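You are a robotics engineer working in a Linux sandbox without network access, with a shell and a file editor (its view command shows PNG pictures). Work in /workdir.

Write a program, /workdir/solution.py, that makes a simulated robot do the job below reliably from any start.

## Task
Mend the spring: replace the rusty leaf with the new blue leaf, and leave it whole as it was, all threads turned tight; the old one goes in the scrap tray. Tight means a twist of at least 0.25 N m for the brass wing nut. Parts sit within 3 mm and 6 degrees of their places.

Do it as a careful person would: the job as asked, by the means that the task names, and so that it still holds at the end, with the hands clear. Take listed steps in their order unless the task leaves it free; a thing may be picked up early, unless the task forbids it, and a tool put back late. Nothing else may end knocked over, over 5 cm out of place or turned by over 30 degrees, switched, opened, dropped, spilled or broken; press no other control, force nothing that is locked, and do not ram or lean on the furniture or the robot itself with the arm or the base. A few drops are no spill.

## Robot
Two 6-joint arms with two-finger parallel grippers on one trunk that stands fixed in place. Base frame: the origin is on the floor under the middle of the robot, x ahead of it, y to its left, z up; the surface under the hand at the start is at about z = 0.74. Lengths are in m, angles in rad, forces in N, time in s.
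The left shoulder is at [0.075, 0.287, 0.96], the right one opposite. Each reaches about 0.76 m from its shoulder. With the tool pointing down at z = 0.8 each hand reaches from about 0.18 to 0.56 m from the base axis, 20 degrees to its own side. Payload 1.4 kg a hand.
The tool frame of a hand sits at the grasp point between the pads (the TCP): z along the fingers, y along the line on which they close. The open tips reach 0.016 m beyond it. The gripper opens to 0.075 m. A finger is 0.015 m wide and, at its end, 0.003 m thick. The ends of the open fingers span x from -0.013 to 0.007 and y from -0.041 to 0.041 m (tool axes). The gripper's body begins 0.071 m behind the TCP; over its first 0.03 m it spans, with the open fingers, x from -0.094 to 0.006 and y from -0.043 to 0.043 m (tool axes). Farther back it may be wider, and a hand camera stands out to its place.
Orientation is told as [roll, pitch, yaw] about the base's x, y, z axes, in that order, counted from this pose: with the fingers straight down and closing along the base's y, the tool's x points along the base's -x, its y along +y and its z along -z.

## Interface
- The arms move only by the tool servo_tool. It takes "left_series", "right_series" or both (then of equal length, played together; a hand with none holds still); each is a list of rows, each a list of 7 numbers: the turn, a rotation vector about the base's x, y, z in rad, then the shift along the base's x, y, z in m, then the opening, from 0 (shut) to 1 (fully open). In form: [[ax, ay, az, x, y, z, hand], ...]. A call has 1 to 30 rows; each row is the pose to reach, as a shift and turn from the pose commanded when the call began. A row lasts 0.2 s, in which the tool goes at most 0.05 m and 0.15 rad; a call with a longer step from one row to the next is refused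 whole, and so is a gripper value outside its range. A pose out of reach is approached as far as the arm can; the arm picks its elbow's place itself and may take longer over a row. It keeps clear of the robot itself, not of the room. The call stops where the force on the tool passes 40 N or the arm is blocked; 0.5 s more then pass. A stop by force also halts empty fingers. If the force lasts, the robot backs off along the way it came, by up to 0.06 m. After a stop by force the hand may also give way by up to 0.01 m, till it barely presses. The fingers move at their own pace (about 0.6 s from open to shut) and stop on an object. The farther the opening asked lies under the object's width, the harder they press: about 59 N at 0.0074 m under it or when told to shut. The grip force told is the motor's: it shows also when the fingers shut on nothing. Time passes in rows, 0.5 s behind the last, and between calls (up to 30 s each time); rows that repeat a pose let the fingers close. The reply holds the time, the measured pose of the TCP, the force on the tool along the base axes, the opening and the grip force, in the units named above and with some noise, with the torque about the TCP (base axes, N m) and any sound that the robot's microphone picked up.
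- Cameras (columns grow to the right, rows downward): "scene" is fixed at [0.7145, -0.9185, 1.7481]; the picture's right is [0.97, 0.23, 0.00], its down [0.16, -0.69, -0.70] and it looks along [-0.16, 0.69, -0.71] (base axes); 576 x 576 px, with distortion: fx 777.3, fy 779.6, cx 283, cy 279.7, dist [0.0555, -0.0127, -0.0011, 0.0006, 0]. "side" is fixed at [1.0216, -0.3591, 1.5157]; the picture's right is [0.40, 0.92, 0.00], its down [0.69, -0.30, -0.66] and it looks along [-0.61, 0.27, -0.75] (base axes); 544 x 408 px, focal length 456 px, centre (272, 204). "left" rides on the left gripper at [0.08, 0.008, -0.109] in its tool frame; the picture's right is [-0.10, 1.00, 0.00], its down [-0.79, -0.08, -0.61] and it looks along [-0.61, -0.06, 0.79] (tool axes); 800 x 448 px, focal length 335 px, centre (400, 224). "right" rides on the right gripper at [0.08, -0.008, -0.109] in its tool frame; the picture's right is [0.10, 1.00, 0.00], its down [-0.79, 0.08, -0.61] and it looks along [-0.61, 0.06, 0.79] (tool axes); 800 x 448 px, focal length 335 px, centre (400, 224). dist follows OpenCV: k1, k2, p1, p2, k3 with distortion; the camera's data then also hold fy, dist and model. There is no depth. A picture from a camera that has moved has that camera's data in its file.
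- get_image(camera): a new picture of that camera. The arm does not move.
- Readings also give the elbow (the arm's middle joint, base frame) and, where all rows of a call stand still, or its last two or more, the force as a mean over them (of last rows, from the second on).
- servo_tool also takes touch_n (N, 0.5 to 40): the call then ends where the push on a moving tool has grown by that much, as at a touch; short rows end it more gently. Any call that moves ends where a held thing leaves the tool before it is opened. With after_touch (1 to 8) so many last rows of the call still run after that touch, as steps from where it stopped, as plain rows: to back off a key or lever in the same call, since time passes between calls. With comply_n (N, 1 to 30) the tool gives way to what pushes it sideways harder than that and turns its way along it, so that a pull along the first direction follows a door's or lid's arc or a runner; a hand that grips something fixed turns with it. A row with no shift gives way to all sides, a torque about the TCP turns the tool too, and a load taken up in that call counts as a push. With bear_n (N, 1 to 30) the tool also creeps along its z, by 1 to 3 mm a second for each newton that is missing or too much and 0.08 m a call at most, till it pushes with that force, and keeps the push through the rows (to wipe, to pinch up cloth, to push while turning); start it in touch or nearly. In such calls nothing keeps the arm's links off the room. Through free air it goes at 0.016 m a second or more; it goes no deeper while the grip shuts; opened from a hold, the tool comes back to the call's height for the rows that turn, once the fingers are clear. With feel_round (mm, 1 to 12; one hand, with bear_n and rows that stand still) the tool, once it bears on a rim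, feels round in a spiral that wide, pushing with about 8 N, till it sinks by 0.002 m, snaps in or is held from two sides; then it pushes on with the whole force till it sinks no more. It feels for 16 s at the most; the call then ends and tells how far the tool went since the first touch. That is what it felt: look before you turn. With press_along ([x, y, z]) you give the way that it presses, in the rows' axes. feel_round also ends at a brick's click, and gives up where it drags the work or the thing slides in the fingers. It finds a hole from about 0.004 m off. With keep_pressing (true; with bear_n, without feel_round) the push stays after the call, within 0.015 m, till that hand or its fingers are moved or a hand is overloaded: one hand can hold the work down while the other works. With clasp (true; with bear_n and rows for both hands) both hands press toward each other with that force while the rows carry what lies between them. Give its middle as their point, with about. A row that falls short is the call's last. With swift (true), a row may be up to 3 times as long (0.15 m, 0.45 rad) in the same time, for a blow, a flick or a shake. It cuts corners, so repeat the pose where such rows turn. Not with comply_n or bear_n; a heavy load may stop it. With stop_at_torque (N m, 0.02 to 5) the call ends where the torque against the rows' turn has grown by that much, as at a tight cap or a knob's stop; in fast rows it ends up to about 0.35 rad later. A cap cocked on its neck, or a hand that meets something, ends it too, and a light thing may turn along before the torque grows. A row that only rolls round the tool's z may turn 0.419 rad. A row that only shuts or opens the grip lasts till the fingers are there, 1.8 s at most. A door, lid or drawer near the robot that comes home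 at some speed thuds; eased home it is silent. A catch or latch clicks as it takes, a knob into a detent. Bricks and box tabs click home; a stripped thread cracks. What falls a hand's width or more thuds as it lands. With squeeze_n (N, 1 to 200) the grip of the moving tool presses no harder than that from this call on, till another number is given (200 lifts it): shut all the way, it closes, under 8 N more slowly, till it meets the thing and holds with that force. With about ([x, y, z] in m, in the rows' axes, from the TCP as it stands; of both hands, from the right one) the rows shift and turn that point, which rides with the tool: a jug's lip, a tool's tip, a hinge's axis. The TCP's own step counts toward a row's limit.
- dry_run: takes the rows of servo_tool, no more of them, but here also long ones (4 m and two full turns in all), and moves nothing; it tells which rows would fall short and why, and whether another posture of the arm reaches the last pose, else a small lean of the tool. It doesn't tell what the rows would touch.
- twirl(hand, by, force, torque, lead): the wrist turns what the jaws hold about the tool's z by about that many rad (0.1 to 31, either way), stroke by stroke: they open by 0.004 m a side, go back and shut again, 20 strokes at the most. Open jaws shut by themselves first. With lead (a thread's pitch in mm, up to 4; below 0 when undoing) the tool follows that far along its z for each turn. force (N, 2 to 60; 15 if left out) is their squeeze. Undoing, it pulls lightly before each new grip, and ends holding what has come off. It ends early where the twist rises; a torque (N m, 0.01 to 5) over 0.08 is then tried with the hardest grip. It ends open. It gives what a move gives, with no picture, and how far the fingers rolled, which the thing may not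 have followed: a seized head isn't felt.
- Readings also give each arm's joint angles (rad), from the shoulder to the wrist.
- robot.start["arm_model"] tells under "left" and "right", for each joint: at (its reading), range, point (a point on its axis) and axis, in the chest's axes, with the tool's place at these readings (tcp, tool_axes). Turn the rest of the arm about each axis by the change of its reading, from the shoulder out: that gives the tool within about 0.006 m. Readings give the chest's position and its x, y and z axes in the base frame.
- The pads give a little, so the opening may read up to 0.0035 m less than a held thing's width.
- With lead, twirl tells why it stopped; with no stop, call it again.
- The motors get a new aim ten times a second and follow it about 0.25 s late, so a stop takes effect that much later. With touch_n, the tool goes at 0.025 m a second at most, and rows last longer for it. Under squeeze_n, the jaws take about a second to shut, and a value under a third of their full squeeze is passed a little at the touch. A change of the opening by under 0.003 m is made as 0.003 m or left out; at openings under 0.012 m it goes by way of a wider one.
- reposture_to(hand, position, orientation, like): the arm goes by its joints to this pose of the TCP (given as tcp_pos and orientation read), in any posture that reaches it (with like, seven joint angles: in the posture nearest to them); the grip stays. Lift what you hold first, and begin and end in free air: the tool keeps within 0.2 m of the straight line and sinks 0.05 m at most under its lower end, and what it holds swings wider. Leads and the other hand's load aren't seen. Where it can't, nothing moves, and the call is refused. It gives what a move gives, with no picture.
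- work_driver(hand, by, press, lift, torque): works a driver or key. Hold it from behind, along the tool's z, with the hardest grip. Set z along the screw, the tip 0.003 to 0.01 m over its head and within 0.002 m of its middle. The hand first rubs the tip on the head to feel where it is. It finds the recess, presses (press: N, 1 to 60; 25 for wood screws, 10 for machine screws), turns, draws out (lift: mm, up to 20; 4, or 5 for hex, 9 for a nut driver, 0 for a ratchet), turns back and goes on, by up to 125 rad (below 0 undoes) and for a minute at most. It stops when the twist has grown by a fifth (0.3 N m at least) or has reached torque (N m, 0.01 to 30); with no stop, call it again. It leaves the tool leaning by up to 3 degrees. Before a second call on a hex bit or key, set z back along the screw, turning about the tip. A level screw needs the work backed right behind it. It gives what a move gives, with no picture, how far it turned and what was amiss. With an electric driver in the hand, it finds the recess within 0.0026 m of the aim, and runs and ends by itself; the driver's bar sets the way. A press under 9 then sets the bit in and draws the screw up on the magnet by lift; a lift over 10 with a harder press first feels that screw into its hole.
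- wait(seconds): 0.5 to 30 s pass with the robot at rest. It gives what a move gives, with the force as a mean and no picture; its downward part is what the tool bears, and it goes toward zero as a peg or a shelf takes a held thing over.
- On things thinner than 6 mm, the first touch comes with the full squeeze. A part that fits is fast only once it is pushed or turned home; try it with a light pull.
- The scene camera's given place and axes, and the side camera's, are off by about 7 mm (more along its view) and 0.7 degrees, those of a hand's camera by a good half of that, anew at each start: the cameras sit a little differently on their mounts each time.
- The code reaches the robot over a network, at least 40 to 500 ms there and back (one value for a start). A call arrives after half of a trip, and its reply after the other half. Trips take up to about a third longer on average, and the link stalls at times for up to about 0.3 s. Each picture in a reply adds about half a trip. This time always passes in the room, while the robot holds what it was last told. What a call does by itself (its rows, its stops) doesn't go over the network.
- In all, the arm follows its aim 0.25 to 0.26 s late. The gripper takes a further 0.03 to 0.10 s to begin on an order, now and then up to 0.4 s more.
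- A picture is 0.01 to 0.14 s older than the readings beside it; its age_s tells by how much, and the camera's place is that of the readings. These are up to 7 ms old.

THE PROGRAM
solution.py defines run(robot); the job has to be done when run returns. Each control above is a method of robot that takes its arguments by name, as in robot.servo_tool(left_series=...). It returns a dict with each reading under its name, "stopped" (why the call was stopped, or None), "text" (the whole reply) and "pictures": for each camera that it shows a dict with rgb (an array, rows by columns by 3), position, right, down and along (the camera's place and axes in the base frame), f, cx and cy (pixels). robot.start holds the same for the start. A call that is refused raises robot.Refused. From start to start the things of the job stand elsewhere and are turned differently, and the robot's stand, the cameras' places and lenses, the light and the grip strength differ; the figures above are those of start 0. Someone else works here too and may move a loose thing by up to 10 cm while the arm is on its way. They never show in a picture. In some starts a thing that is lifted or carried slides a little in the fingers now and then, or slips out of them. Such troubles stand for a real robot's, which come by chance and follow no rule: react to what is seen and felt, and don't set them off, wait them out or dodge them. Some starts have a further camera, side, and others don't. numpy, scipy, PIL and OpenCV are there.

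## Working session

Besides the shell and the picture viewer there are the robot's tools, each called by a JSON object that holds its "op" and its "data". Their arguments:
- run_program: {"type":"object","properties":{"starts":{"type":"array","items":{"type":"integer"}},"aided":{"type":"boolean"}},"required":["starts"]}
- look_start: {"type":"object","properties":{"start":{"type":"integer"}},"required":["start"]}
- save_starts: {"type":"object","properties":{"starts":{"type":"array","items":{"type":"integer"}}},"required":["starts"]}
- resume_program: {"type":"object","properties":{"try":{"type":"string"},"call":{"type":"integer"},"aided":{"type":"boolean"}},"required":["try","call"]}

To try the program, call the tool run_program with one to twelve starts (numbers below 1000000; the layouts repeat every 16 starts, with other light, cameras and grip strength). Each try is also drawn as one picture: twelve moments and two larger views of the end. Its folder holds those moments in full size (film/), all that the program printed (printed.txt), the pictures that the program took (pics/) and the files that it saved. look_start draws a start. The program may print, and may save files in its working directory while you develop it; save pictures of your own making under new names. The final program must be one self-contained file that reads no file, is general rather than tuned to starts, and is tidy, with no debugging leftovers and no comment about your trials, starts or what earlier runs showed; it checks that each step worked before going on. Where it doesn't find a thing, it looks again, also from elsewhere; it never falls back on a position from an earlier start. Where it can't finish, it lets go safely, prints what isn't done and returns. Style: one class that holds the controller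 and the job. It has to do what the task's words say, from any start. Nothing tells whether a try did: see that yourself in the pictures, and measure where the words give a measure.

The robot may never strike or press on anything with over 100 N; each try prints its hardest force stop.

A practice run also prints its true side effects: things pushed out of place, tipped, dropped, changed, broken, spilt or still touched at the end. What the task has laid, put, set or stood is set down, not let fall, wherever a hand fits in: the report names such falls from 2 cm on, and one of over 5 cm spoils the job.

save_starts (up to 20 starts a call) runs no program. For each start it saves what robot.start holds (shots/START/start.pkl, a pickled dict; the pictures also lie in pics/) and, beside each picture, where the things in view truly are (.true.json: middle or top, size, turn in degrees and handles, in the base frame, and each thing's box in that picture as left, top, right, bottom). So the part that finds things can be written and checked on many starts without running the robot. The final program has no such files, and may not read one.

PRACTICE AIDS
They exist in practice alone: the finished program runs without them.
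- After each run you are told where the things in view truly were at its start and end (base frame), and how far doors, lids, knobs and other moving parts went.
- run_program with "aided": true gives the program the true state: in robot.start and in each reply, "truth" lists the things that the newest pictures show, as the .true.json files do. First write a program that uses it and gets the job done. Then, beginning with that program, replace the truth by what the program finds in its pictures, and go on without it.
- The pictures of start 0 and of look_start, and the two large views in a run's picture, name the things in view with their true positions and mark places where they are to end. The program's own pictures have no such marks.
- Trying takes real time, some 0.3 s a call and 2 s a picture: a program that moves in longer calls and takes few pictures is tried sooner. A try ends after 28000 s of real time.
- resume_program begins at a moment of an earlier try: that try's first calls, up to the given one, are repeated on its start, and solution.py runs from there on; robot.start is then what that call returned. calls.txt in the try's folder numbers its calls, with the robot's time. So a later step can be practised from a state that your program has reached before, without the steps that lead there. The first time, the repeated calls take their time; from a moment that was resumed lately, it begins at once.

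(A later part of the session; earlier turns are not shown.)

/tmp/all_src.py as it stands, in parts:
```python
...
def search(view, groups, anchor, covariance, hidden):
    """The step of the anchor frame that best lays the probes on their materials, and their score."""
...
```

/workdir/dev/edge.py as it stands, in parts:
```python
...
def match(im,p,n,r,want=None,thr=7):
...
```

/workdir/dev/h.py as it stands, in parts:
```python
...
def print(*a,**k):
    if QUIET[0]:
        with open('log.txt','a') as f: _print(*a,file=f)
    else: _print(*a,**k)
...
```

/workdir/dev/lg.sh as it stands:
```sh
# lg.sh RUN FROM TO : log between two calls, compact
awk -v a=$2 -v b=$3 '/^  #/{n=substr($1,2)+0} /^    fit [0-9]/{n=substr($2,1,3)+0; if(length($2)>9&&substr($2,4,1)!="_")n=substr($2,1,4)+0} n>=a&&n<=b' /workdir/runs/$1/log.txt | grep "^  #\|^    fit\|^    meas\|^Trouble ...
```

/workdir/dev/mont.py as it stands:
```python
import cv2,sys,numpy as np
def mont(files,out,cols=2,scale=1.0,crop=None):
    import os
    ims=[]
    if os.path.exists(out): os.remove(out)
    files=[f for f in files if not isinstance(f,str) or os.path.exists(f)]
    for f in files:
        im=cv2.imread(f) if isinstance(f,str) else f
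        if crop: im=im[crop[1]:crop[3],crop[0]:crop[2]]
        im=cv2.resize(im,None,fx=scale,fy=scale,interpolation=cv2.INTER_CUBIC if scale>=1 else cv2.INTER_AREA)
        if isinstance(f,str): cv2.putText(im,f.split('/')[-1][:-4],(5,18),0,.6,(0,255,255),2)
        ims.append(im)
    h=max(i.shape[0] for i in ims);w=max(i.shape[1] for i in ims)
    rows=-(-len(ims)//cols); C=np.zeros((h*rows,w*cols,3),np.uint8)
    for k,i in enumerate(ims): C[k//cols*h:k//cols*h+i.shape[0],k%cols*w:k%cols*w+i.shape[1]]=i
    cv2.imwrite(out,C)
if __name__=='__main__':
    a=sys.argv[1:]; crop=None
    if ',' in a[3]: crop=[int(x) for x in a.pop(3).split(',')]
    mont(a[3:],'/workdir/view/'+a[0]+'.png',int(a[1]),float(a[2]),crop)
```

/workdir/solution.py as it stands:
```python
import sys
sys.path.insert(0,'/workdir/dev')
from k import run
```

```bash
cd /workdir; python3 dev/mont.py f806 2 0.9 $(ls runs/058_start806/pics/53[2-9]_*.png | head -4); sh dev/lg.sh 058_start806 28 57 130 | grep "^meas\|DROP\|open"; sh dev/lg.sh 058_start806 530 541 130
```

```text
meas left pin 0.92 (-108.1 -40.3 82.4 | 1.3 0.4 0.1) 
#32 open right 0 -> 12.9 f 57
meas left pin 0.77 (53.1 -112.0 30.1 | -2.4 0.0 59.7) in hand (6.4 0.2 9.8 | 148.0 0.2 -90.0)
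#42 open right 31 -> 31.0 f 0
meas left pin 0.75 (56.9 -106.9 6.9 | 0.2 0.0 60.1) 
meas right pin 0.87 (108.0 -40.6 82.6 | 2.6 -0.3 -0.1) 
#48 open right 0 -> 12.9 f 57
#49 DROP right pin (108.2 -106.7 80.5 | 1.9 -0.3 -0.0)
#53 open right 31 -> 31.0 f 0
meas right pin 0.00 (108.0 -81.2 82.5 | 1.8 0.0 0.0) 
meas right pin 0.00 (108.0 -81.2 82.5 | 1.8 0.0 0.0) 
meas right pin 0.00 (-50.8 -17.5 99.0 | 0.0 0.0 12.0) 
meas right pin 0.00 (-50.8 -17.5 99.0 | 0.0 0.0 12.0) 
meas right pin 0.00 (-50.8 -17.5 7.0 | 0.0 0.0 12.0) 
meas right pin 0.00 (-50.8 -17.5 7.0 | 0.0 0.0 12.0) 
meas right pin 0.80 (28.3 -117.3 7.0 | -0.0 0.0 -82.1) 
fit 530 stand n 1053 s0.80 a0.71 [0.3 -1.7 -1.4 | -0.25 -0.46 -0.04]
fit 530 nut n 143 s0.88 a0.86 [-0.1 0.4 1.1 | 0.12 -0.02 29.06]
meas nut 0.76 (-0.3 0.2 93.1 | 0.1 -0.0 75.3) 
=== step 10 put in the left pin
Trouble: no hand can get at the left pin
=== step 10 put in the left pin
#532 l -> (-360 95 258) off [0.2 -0.4 1.2] F [2 2 1] w 62.1 
#533 r -> (57 -156 184) off [-1.5 1.3 -0.9] F [0 0 1] w 59.9 
fit 534_right stand n 899 s0.85 a0.63 [1.0 -2.7 -2.1 | 1.08 0.18 0.05]
fit 534_right left pin n 83 s0.51 a0.24 [0.4 -1.1 -0.2 | -0.60 1.56 -1.41]
meas left pin 0.00 (-108.0 -81.2 82.5 | 1.8 0.0 0.0) 
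fit 534_right left pin n 73 s0.53 a0.29 [-0.8 18.3 0.8 | -0.30 0.71 2.85]
meas left pin 0.00 (-108.0 -81.2 82.5 | 1.8 0.0 0.0) 
fit 534_right left pin n 0 s0.57 a0.00 [-12.1 -20.8 -0.1 | -0.03 0.02 6.61]
meas left pin 0.00 (-5.3 -5.3 99.0 | 0.0 0.0 16.0) 
fit 534_right left pin n 36 s0.63 a0.58 [3.7 -18.2 -4.5 | 2.07 0.32 -7.41]
meas left pin 0.00 (-5.3 -5.3 99.0 | 0.0 0.0 16.0) 
fit 534_right left pin n 0 s0.00 a0.00 [0.0 0.0 0.0 | 0.00 0.00 0.00]
meas left pin 0.00 (-5.3 -5.3 7.0 | 0.0 0.0 16.0) 
fit 534_right left pin n 0 s0.00 a0.00 [0.0 0.0 0.0 | 0.00 0.00 0.00]
meas left pin 0.00 (-5.3 -5.3 7.0 | 0.0 0.0 16.0) 
fit 534_right left pin n 82 s0.91 a0.84 [0.2 1.1 -0.0 | 0.01 -0.06 -1.55]
meas left pin 0.77 (56.8 -103.6 7.0 | 0.0 -0.1 62.5) 
Trouble: no hand can get at the left pin
=== step 10 put in the left pin
#536 r -> (32 -146 184) off [-0.1 -1.1 -0.3] F [-1 -4 -1] w 59.9 
fit 537_right stand n 948 s0.86 a0.61 [0.7 -1.0 -2.8 | 0.56 0.26 0.12]
fit 537_right left pin n 108 s0.48 a0.16 [0.9 5.8 -0.0 | 0.37 -4.16 -0.48]
meas left pin 0.00 (-108.0 -81.2 82.5 | 1.8 0.0 0.0) 
fit 537_right left pin n 67 s0.59 a0.33 [-1.9 56.0 1.1 | 1.12 -0.12 2.97]
meas left pin 0.00 (-108.0 -81.2 82.5 | 1.8 0.0 0.0) 
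fit 537_right left pin n 87 s0.59 a0.39 [-1.6 -0.9 0.0 | 0.04 -0.00 -1.50]
meas left pin 0.00 (-59.5 -17.5 99.0 | 0.0 0.0 8.0) 
fit 537_right left pin n 88 s0.59 a0.35 [-1.6 -4.1 -0.5 | 1.90 -1.21 -1.58]
meas left pin 0.00 (-59.5 -17.5 99.0 | 0.0 0.0 8.0) 
fit 537_right left pin n 50 s0.48 a0.04 [-0.3 -2.3 -2.5 | 0.68 1.24 -1.62]
meas left pin 0.00 (-59.5 -17.5 7.0 | 0.0 0.0 8.0) 
fit 537_right left pin n 52 s0.48 a0.04 [-0.0 -3.9 -0.8 | 0.42 1.98 1.43]
meas left pin 0.00 (-59.5 -17.5 7.0 | 0.0 0.0 8.0) 
fit 537_right left pin n 87 s0.91 a0.91 [1.1 0.4 0.0 | -0.01 -0.01 1.02]
meas left pin 0.82 (57.9 -103.1 7.0 | -0.0 -0.0 65.0) 
Trouble: no hand can get at the left pin
=== step 10 put in the left pin
#539 r -> (82 -146 184) off [-0.3 0.2 0.5] F [-0 -1 0] w 59.9 
fit 540_right stand n 864 s0.84 a0.65 [0.1 -1.3 -2.5 | 0.66 -0.30 -0.19]
fit 540_right left pin n 0 s0.00 a0.00 [0.0 0.0 0.0 | 0.00 0.00 0.00]
meas left pin 0.00 (-108.0 -81.2 82.5 | 1.8 0.0 0.0) 
fit 540_right left pin n 0 s0.00 a0.00 [0.0 0.0 0.0 | 0.00 0.00 0.00]
meas left pin 0.00 (-108.0 -81.2 82.5 | 1.8 0.0 0.0) 
fit 540_right left pin n 38 s0.55 a0.45 [-13.3 -3.9 -0.0 | -0.02 -0.00 -6.11]
meas left pin 0.00 (-14.0 7.0 99.0 | 0.0 0.0 28.0) 
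fit 540_right left pin n 40 s0.55 a0.45 [-13.8 -1.8 -0.8 | 0.15 -0.02 -7.19]
meas left pin 0.00 (-14.0 7.0 99.0 | 0.0 0.0 28.0) 
fit 540_right left pin n 0 s0.00 a0.00 [0.0 0.0 0.0 | 0.00 0.00 0.00]
meas left pin 0.00 (-14.0 7.0 7.0 | 0.0 0.0 28.0) 
fit 540_right left pin n 0 s0.00 a0.00 [0.0 0.0 0.0 | 0.00 0.00 0.00]
meas left pin 0.00 (-14.0 7.0 7.0 | 0.0 0.0 28.0) 
fit 540_right left pin n 77 s0.92 a0.99 [0.0 2.0 -0.0 | 0.04 -0.03 -1.27]
meas left pin 0.91 (55.9 -103.4 7.0 | 0.0 -0.0 62.7) 
Trouble: no hand can get at the left pin
=== step 10 put in the left pinls: cannot access 'runs/058_start806/pics/53[2-9]_*.png': No such file or directory
Traceback (most recent call last):
  File "/workdir/dev/mont.py", line 19, in <module>
    if ',' in a[3]: crop=[int(x) for x in a.pop(3).split(',')]
              ~^^^
IndexError: list index out of range
```

View /workdir/view/f806.png

```text
The path /workdir/view/f806.png does not exist. Please provide a valid path.
```

```bash
cd /workdir && python3 dev/mont.py f806 2 0.5 runs/058_start806/ov_534_right.jpg runs/058_start806/ov_540_right.jpg runs/058_start802/ov_23[0-9]_*.jpg runs/058_start811/ov_6[23][0-9]_*.jpg; sh dev/lg.sh 058_start802 32 52 130 | grep "^meas.* 0.[1-9]\|DROP";  sh dev/lg.sh 058_start802 229 245 130 | grep "^meas.* 0.[1-9]\|DROP"; echo; sh dev/lg.sh 058_start811 138 146 130 | grep "^meas.* 0.[1-9]\|DROP"; sh dev/lg.sh 058_start811 626 720 130 | grep "^meas.* 0.[1-9]\|DROP"
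```

```text
#32 DROP left pin (-109.3 -107.1 82.0 | 4.0 -0.3 0.0)
meas left pin 0.72 (-110.8 -108.3 7.0 | 0.0 0.0 -7.7) 
meas right pin 0.84 (107.9 -40.4 82.5 | 1.3 0.8 -0.1) 
#45 DROP right pin (108.4 -105.0 77.0 | 0.2 1.0 -0.2)
meas right pin 0.75 (108.3 -94.4 7.0 | 0.1 -0.0 0.5) 
meas rusty leaf 0.87 (258.2 -136.1 22.2 | -0.1 0.5 0.9) 
meas blue leaf 0.78 (-41.8 -102.8 18.0 | -0.1 0.0 -2.4) 
meas blue leaf 0.46 (-41.7 -100.2 0.0 | 179.9 -0.1 178.2) 
meas blue leaf 0.53 (-41.3 -96.8 -9.2 | 171.6 -0.8 178.1) 
meas blue leaf 0.58 (-41.0 -94.5 -11.2 | 153.9 -2.1 178.5) 
meas blue leaf 0.77 (-41.3 -95.2 -7.8 | 149.3 -2.2 178.5) 
meas blue leaf 0.81 (-42.1 -103.2 17.7 | -0.1 -0.0 177.7) 
meas blue leaf 0.90 (-41.1 -102.8 17.5 | 0.0 -0.2 -2.4) 
meas blue leaf 0.52 (-40.2 -100.7 0.1 | 180.0 0.1 177.9) 
meas blue leaf 0.56 (-41.1 -99.8 -2.2 | 176.6 -4.2 178.8) 
meas blue leaf 0.74 (-38.2 -95.7 -10.7 | 159.5 -1.4 178.0) 
meas blue leaf 0.76 (-38.0 -95.5 -11.4 | 159.3 -1.1 178.0) 
meas blue leaf 0.83 (-42.4 -102.2 17.5 | -0.1 -0.1 -2.2) 
meas blue leaf 0.88 (-41.0 -103.0 17.5 | -0.0 -0.2 -2.4) 
meas blue leaf 0.51 (-40.1 -101.0 0.1 | 179.9 0.0 177.9) 
meas blue leaf 0.56 (-40.7 -99.9 -1.8 | 173.0 -4.6 179.2) 
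meas blue leaf 0.75 (-38.3 -96.3 -10.0 | 160.1 -1.3 178.0) 
meas blue leaf 0.78 (-37.8 -96.1 -10.6 | 159.8 -1.3 178.0) 
meas blue leaf 0.68 (-41.4 -103.1 17.6 | 0.0 -0.2 -2.4) 

#138 DROP right pin (107.5 -107.3 121.5 | 0.1 -0.0 -6.5)
meas right pin 0.78 (133.5 -107.2 7.0 | 0.0 -0.0 26.4) 
meas left pin 0.85 (-107.9 -42.3 82.4 | 1.6 -3.0 1.0) 
meas right pin 0.62 (134.3 -105.2 7.0 | -0.0 0.0 31.3) 
meas right pin 0.79 (134.9 -112.2 7.0 | -0.0 0.0 31.2) 
meas right pin 0.70 (133.9 -105.9 7.9 | 0.1 0.2 29.1) 
meas right pin 0.57 (119.2 -98.7 6.8 | -15.7 -7.5 -81.4) 
meas right pin 0.63 (136.2 -110.4 7.0 | 0.0 -0.0 26.6) 
meas right pin 0.45 (122.3 -95.4 11.0 | -0.1 -0.0 -83.6) 
meas right pin 0.48 (121.6 -95.8 12.5 | -1.8 -0.7 -83.0) 
meas right pin 0.58 (122.6 -96.0 7.5 | -23.2 -7.7 -80.1) 
meas right pin 0.72 (133.4 -105.4 7.0 | -0.0 -0.0 29.1) 
meas right pin 0.37 (89.9 8.1 99.0 | 0.0 -0.0 87.1) 
meas right pin 0.41 (91.6 5.1 100.8 | 0.5 -0.1 87.7) 
meas right pin 0.62 (123.4 -96.2 9.8 | -17.8 -6.2 -85.1) 
meas right pin 0.43 (124.7 -96.1 11.0 | -0.0 -0.0 -82.6) 
meas right pin 0.43 (124.6 -94.4 11.1 | -0.2 -1.0 -88.7) 
meas right pin 0.59 (120.8 -96.9 12.0 | -17.8 -5.7 -84.3) 
meas right pin 0.68 (126.0 -94.3 11.7 | -27.0 -8.5 -89.6) 
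meas right pin 0.73 (124.4 -94.9 5.9 | -22.7 5.7 -66.8) 
```

View /workdir/view/f806.png

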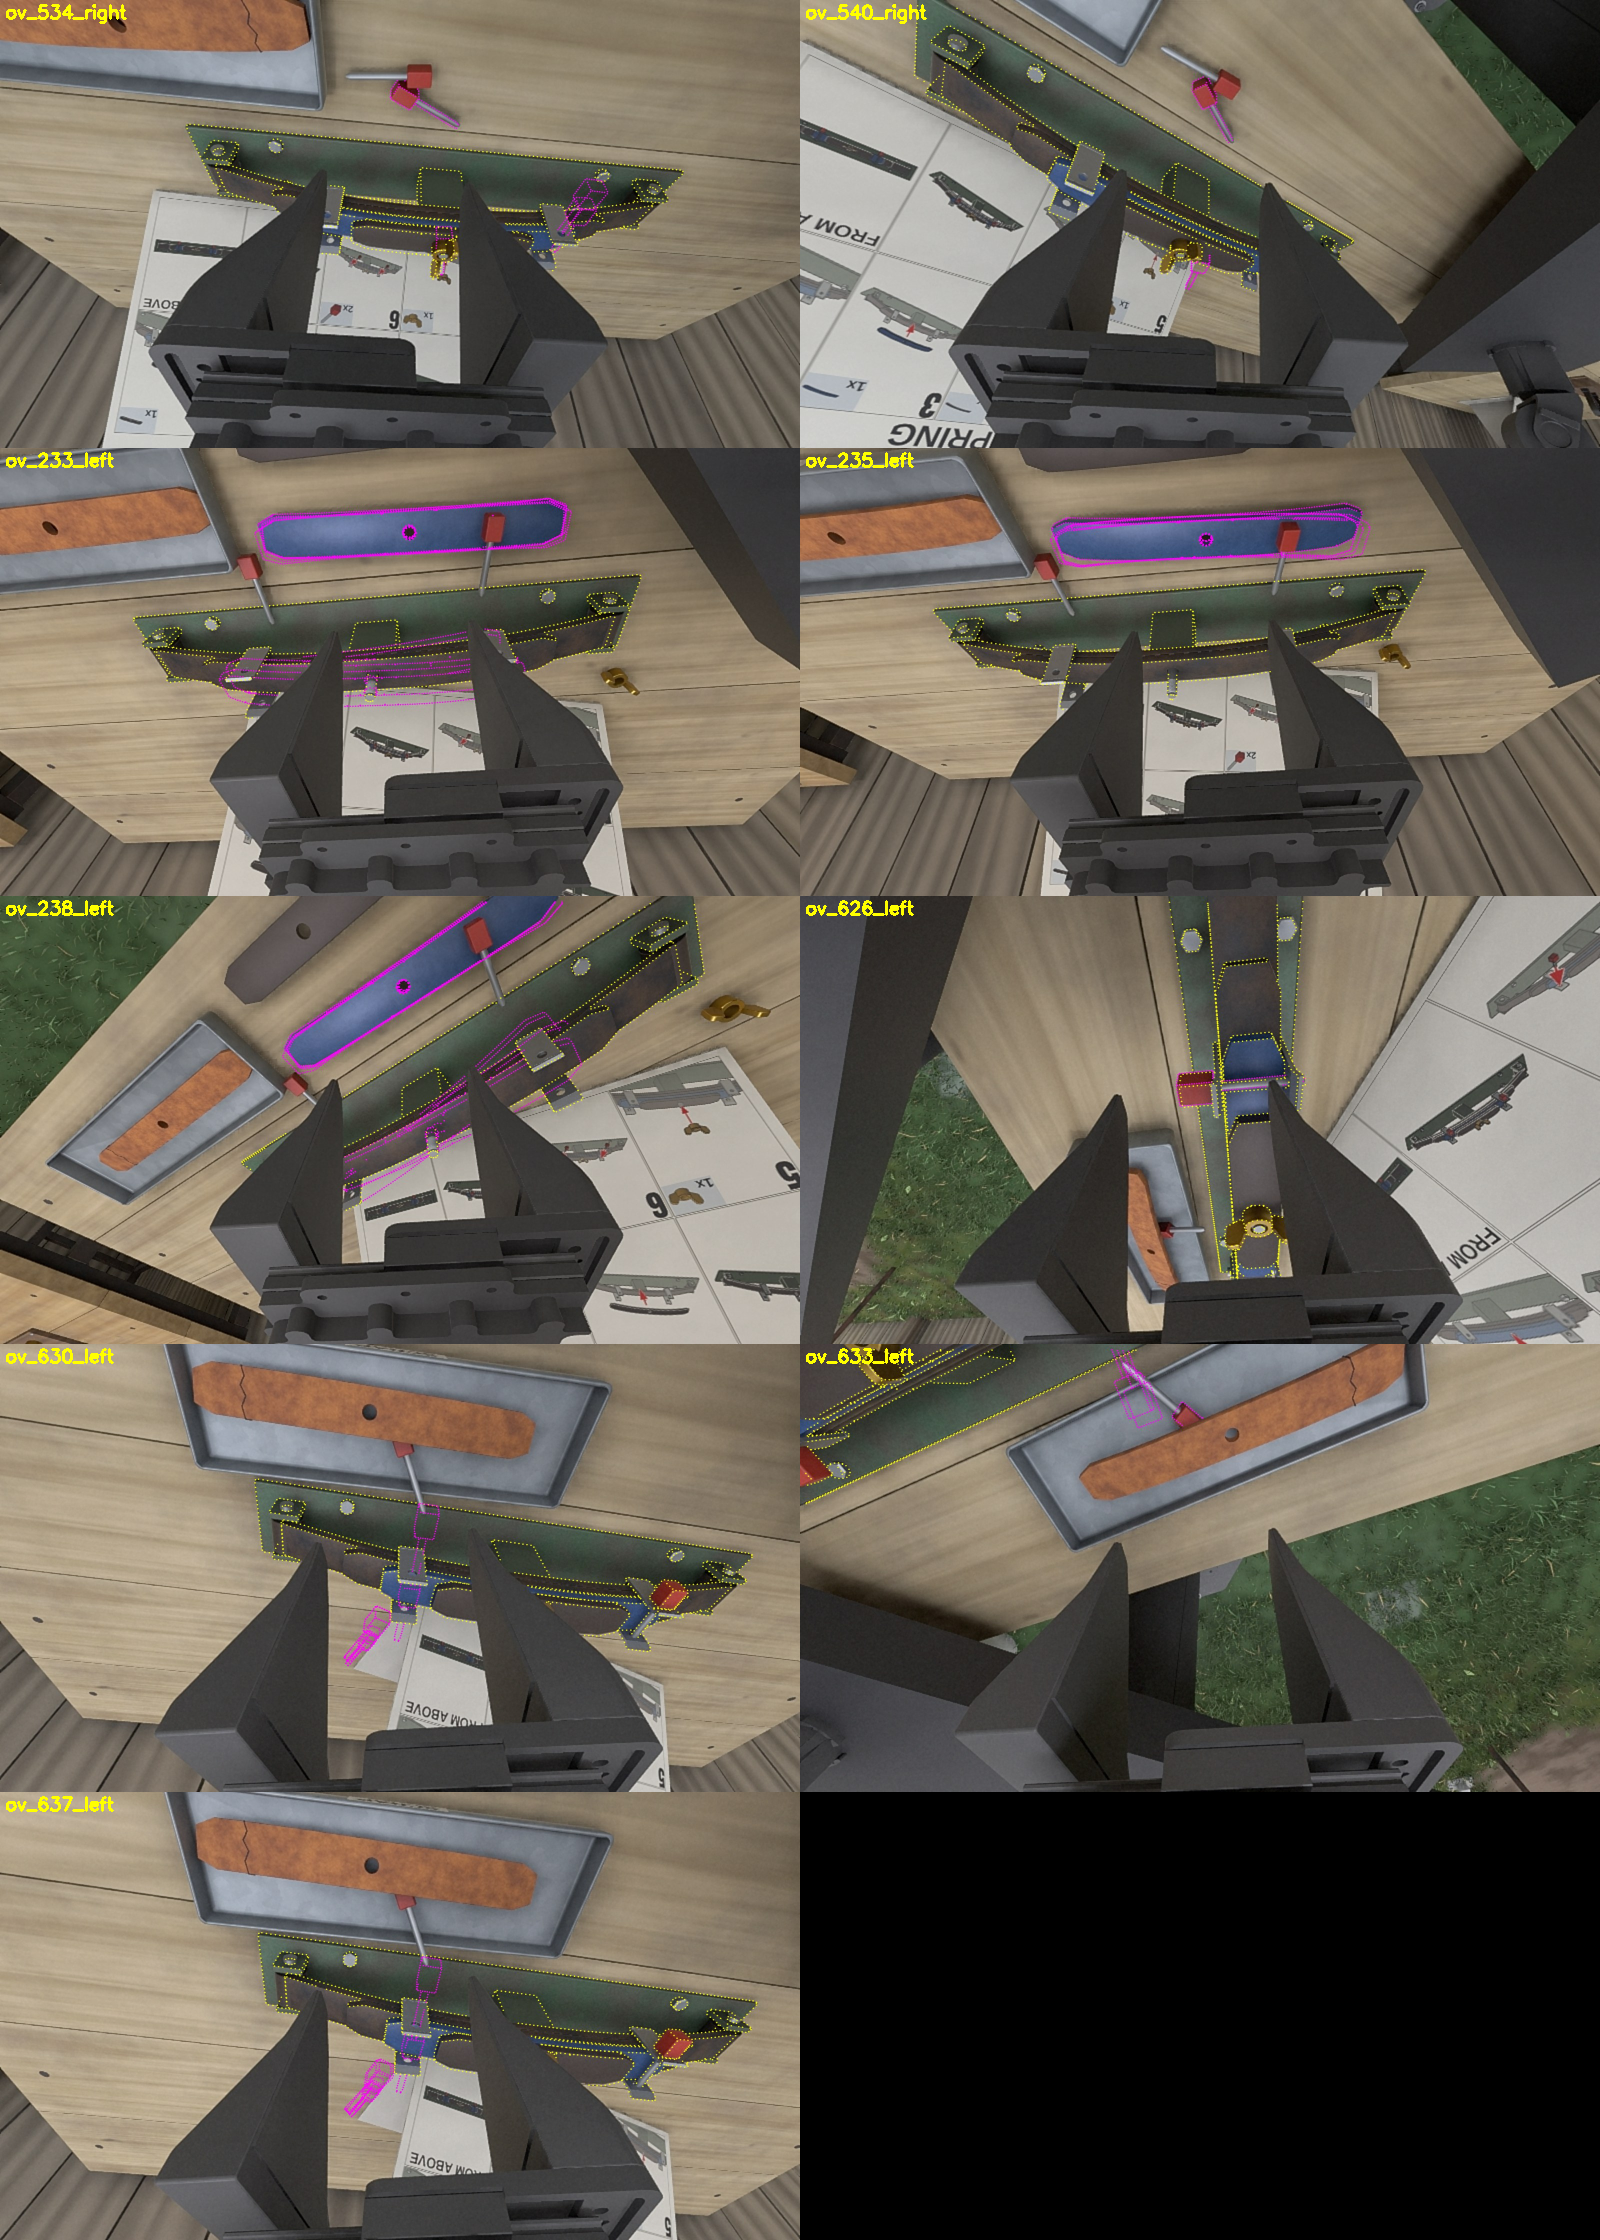

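```bash
cd /workdir && cat > /tmp/sl.py <<'E'
import re,glob
for d in sorted(glob.glob('/workdir/runs/0[2-9]*_start*')):
    try: L=open(d+'/log.txt').read().split('\n')
    except: continue
    step=None;last=None;lastopen=None
    for i,l in enumerate(L):
        if l.startswith('=== step'): step=l[9:40]
        m=re.match(r'\s+meas (.*?) [\d.]+ \(',l)
        if m and 'in hand' not in l: last=m[1]
        if re.search(r'open \w+ 0 ->',l): lastopen=(last,int(l.split()[0][1:]))
        if l.startswith('  #') and 'left the tool' in l:
            n=int(l.split()[0][1:])
            print(d[-12:],n,step,'|',lastopen[0],'+%d'%(n-lastopen[1]),re.search(r'-> \(.*?\)',l)[0],re.search(r'off \[(.*?)\|',l)[1],re.search(r'row \d+',l)[0],re.search(r' w \S+',l)[0])
E
python3 /tmp/sl.py | awk '!($1=="058_start801" && $2>210)' | cut -c1-150
```

```text
032_start208 286 7 put on the blue leaf | None +1 -> (-169 -99 59) 12.5 -0.3 8.2  row 9  w 0.0
032_start208 363 7 put on the blue leaf | None +1 -> (-6 -1 132) 10.2 1.7 20.8  row 8  w 24.9
032_start214 251 7 put on the blue leaf | None +2 -> (-4 -45 137) -100.0 -60.3 -22.8  row 4  w 0.0
033_start215 281 9 screw the nut tight | None +1 -> (15 -95 56) -0.9 -0.2 -3.0  row 8  w 0.0
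033_start223 174 4 take off the nut | None +5 -> (-18 -195 45) 31.9 88.5 85.5  row 8  w 0.0
034_start215 281 9 screw the nut tight | nut +1 -> (14 -97 55) -0.7 -1.1 -2.0  row 8  w 0.0
034_start215 301 9 screw the nut tight | nut +2 -> (-267 108 50) 231.6 -190.6 80.5  row 4  w 0.0
036_start219 370 9 screw the nut tight | nut +1 -> (-349 1 56) 0.3 0.7 -13.8  row 5  w 0.0
040_start304 243 6 put the rusty leaf in the tra | rusty leaf +1 -> (-53 -180 59) -0.5 9.3 -1.3  row 5  w 0.0
040_start304 311 6 put the rusty leaf in the tra | rusty leaf +7 -> (-68 -168 64) 213.8 34.4 116.8  row 10  w 0.0
040_start304 338 6 put the rusty leaf in the tra | rusty leaf +1 -> (-48 -167 62) -0.2 8.1 10.8  row 9  w 0.0
040_start311 265 8 put on the short leaf | short leaf +2 -> (-0 -55 136) -29.2 121.5 13.7  row 5  w 0.0
041_start307 204 4 take off the nut | nut +2 -> (-0 -164 42) -31.4 115.4 105.5  row 9  w 0.0
044_start410 765 9 screw the nut tight | nut +1 -> (-183 94 55) -0.1 0.5 -1.3  row 9  w 0.0
044_start410 832 9 screw the nut tight | nut +1 -> (-198 96 55) -0.0 -0.0 -15.9  row 5  w 0.0
044_start414 211 6 put the rusty leaf in the tra | rusty leaf +1 -> (-39 -181 62) -3.0 10.3 3.0  row 6  w 0.0
046_start413 212 5 take off the short leaf | short leaf +3 -> (-35 94 46) 11.4 6.6 101.3  row 7  w 0.0
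047_start511 225 6 put the rusty leaf in the tra | rusty leaf +3 -> (-31 -146 53) 26.5 67.2 119.5  row 5  w 0.0
050_start413 541 7 put on the blue leaf | blue leaf +3 -> (-2 -55 140) 3.8 -0.2 26.5  row 5  w 0.0
051_start512 267 7 put on the blue leaf | blue leaf +1 -> (-168 -100 62) 5.3 0.2 -6.3  row 6  w 0.0
052_start602 246 6 take off the rusty leaf | rusty leaf +3 -> (-48 -96 53) 25.5 16.1 121.1  row 6  w 0.0
052_start610 270 8 put on the short leaf | short leaf +1 -> (-336 205 53) 0.3 3.7 -8.3  row 5  w 0.0
054_start702 186 5 take off the short leaf | short leaf +3 -> (-31 96 48) 25.6 -57.4 112.8  row 3  w 0.0
054_start707 189 5 take off the short leaf | short leaf +3 -> (-15 -96 47) 5.2 3.0 44.2  row 8  w 0.0
054_start708 304 8 put on the short leaf | short leaf +2 -> (-3 -55 136) 16.0 -51.3 -9.5  row 3  w 0.0
054_start710 208 5 take off the short leaf | short leaf +2 -> (-3 0 139) 9.7 1.5 16.8  row 5  w 0.0
058_start800 243 6 take off the rusty leaf | rusty leaf +8 -> (-45 -180 32) 13.3 -1.9 7.8  row 4  w 0.0
058_start800 495 9 screw the nut tight | nut +2 -> (-6 -4 145) -30.8 -73.9 -36.7  row 9  w 0.0
058_start801 189 4 take off the nut | nut +1 -> (1 -1 124) -0.9 0.9 8.3  row 12  w 0.0
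058_start801 202 4 take off the nut | nut +1 -> (1 -1 124) 13.2 10.8 5.0  row 16  w 0.0
058_start810 387 9 screw the nut tight | nut +1 -> (-169 95 55) -2.0 -1.3 -2.6  row 9  w 0.0
```

```bash
cd /workdir && sh dev/lg.sh 058_start801 155 205 150 | grep -v "^fit\|meas.* 0.00"
```

```text
#156 l -> (-1 1 145) off [-0.3 1.5 -0.4] F [ 0 -1 1] w 62.6 
meas nut 0.82 (-0.1 -0.3 99.7 | -0.4 -1.4 122.6) 
#158 l -> (-0 1 120) off [0.8 0.0 0.3] F [-1 -0 2] w 62.6 
#159 open left 0 -> 19.8 f 53
#160 l -> (1 -1 122) off [-0.0 -1.6 -1.6] F [-1 -1 -0] w 19.8 
#161 DROP nut (-0.2 -1.3 101.1 | -0.4 0.3 -56.6)
#162 l -> (1 -1 145) off [-1.6 -1.5 -4.7] F [ 0 -0 -3] w 26.7 dropped 
Trouble: dropped
#164 l -> (-1 -3 141) off [0.1 0.5 0.8] F [2 0 1] w 26.7 
#165 open left 62 -> 61.7 f 0
#166 l -> (-1 -3 177) off [-1.3 -0.3 -1.6] F [ 0 -1 -2] w 61.7 
=== step 4 take off the nut
#167 l -> (-1 -96 165) off [0.4 -1.4 -1.7] F [-0 0 1] w 61.7 
meas nut 0.78 (-0.1 -0.0 100.4 | 0.1 0.3 -57.5) 
#169 l -> (-1 1 145) off [-0.8 0.5 0.8] F [1 1 2] w 61.7 
meas nut 0.80 (0.1 -0.2 100.6 | 0.4 1.3 -57.5) 
#171 l -> (-1 1 121) off [0.1 0.0 0.5] F [-0 1 1] w 61.7 
#172 open left 0 -> 19.8 f 53
#173 l -> (1 -1 123) off [-0.7 -1.4 -1.1] F [-4 -2 -1] w 19.8 
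#174 DROP nut (-2.1 -1.6 117.0 | 0.9 0.3 122.5)
#175 l -> (1 -1 146) off [-1.8 -0.9 -1.8] F [-0 0 -2] w 26.7 dropped 
Trouble: dropped
#177 l -> (-1 -2 145) off [-1.6 -0.5 1.2] F [-0 1 -1] w 26.7 
#178 open left 62 -> 61.7 f 0
#179 l -> (-2 -3 181) off [-1.8 -1.1 -3.0] F [ 1 -0 -2] w 61.7 
=== step 4 take off the nut
#180 l -> (-2 -96 165) off [-1.2 -0.6 -1.0] F [ 1 -0 1] w 58.9 
meas nut 0.88 (-0.0 -0.0 100.7 | -0.2 -0.1 117.9) 
#182 l -> (-1 1 145) off [0.6 -0.9 -0.1] F [1 1 1] w 61.7 
meas nut 0.82 (0.1 -0.1 101.0 | -0.4 -0.8 117.9) 
#184 l -> (-1 1 122) off [-0.4 -0.7 -1.2] F [-2 -1 1] w 61.7 
#185 l -> (-1 1 122) off [0.5 0.1 -1.8] F [ 2 2 -0] w 61.7 
#186 l -> (-1 1 122) off [-2.0 -1.0 -1.4] F [ 0 -0 -2] w 61.7 
#187 l -> (-1 1 122) off [0.7 -0.1 0.2] F [-0 -1 -2] w 61.7 
#188 open left 0 -> 19.5 f 53
#189 l -> (1 -1 124) off [-0.9 0.9 8.3] F [ 1 1 -0] w 0.0 stopped in row 12 (left hand): the held thing left the tool; the commanded pose is now the m
Trouble: stopped in row 12 (left hand): the held thing left the tool; the commanded pose is now the measured one
#191 l -> (0 -0 132) off [0.0 0.0 0.0] F [ 0 -0 1] w 0.0 
#192 open left 62 -> 62.3 f 0
#193 l -> (2 1 171) off [-0.0 -0.9 -2.0] F [-1 0 -2] w 62.3 
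=== step 4 take off the nut
#194 l -> (2 -95 165) off [-0.5 -0.8 -1.3] F [1 0 0] w 59.2 
meas nut 0.36 (0.5 -0.0 100.7 | 0.1 -0.9 -122.0) 
#196 l -> (-1 -1 145) off [-1.2 1.7 0.9] F [ 2 -0 2] w 62.3 
meas nut 0.61 (0.6 0.3 100.3 | 0.4 -1.8 -62.8) 
#198 l -> (-1 1 145) off [-0.3 0.3 1.6] F [0 0 2] w 62.3 
meas nut 0.81 (0.3 -0.1 101.1 | 0.1 0.9 -61.3) 
#200 l -> (-1 0 122) off [-1.4 0.3 -0.6] F [-1 -1 1] w 62.3 
#201 open left 0 -> 19.8 f 53
#202 l -> (1 -1 124) off [13.2 10.8 5.0] F [ 0 1 -0] w 0.0 stopped in row 16 (left hand): the held thing left the tool; the commanded pose is now the 
Trouble: stopped in row 16 (left hand): the held thing left the tool; the commanded pose is now the measured one
#204 l -> (14 9 129) off [-0.2 -0.4 -0.3] F [2 1 0] w 0.0 
#205 open left 62 -> 62.0 f 0
```

```bash
cd /workdir && echo "0 0" > dev/drop.txt && cat dev/pre.txt && wc -l src/*.py && cat dev/build.sh && cat dev/use.sh
```

```text
   269 src/a_geo.py
   286 src/b_vis.py
   168 src/c_kin.py
   683 src/d_ctl.py
   498 src/e_job.py
  1904 total
cd /workdir; python3 - <<'P'
import glob
open('solution.py','w').write('\n\n\n'.join(open(f).read().strip('\n') for f in sorted(glob.glob('src/[abcd]*.py')))+'\n\n'+open('src/e_job.py').read().strip('\n')+'\n')
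P
python3 -c "import solution" && wc -l solution.py; awk 'length>120{print FILENAME": "FNR": "length}' solution.py
printf "import sys\nsys.path.insert(0,'/workdir/dev')\nfrom $1 import run\n" > /workdir/solution.py
```

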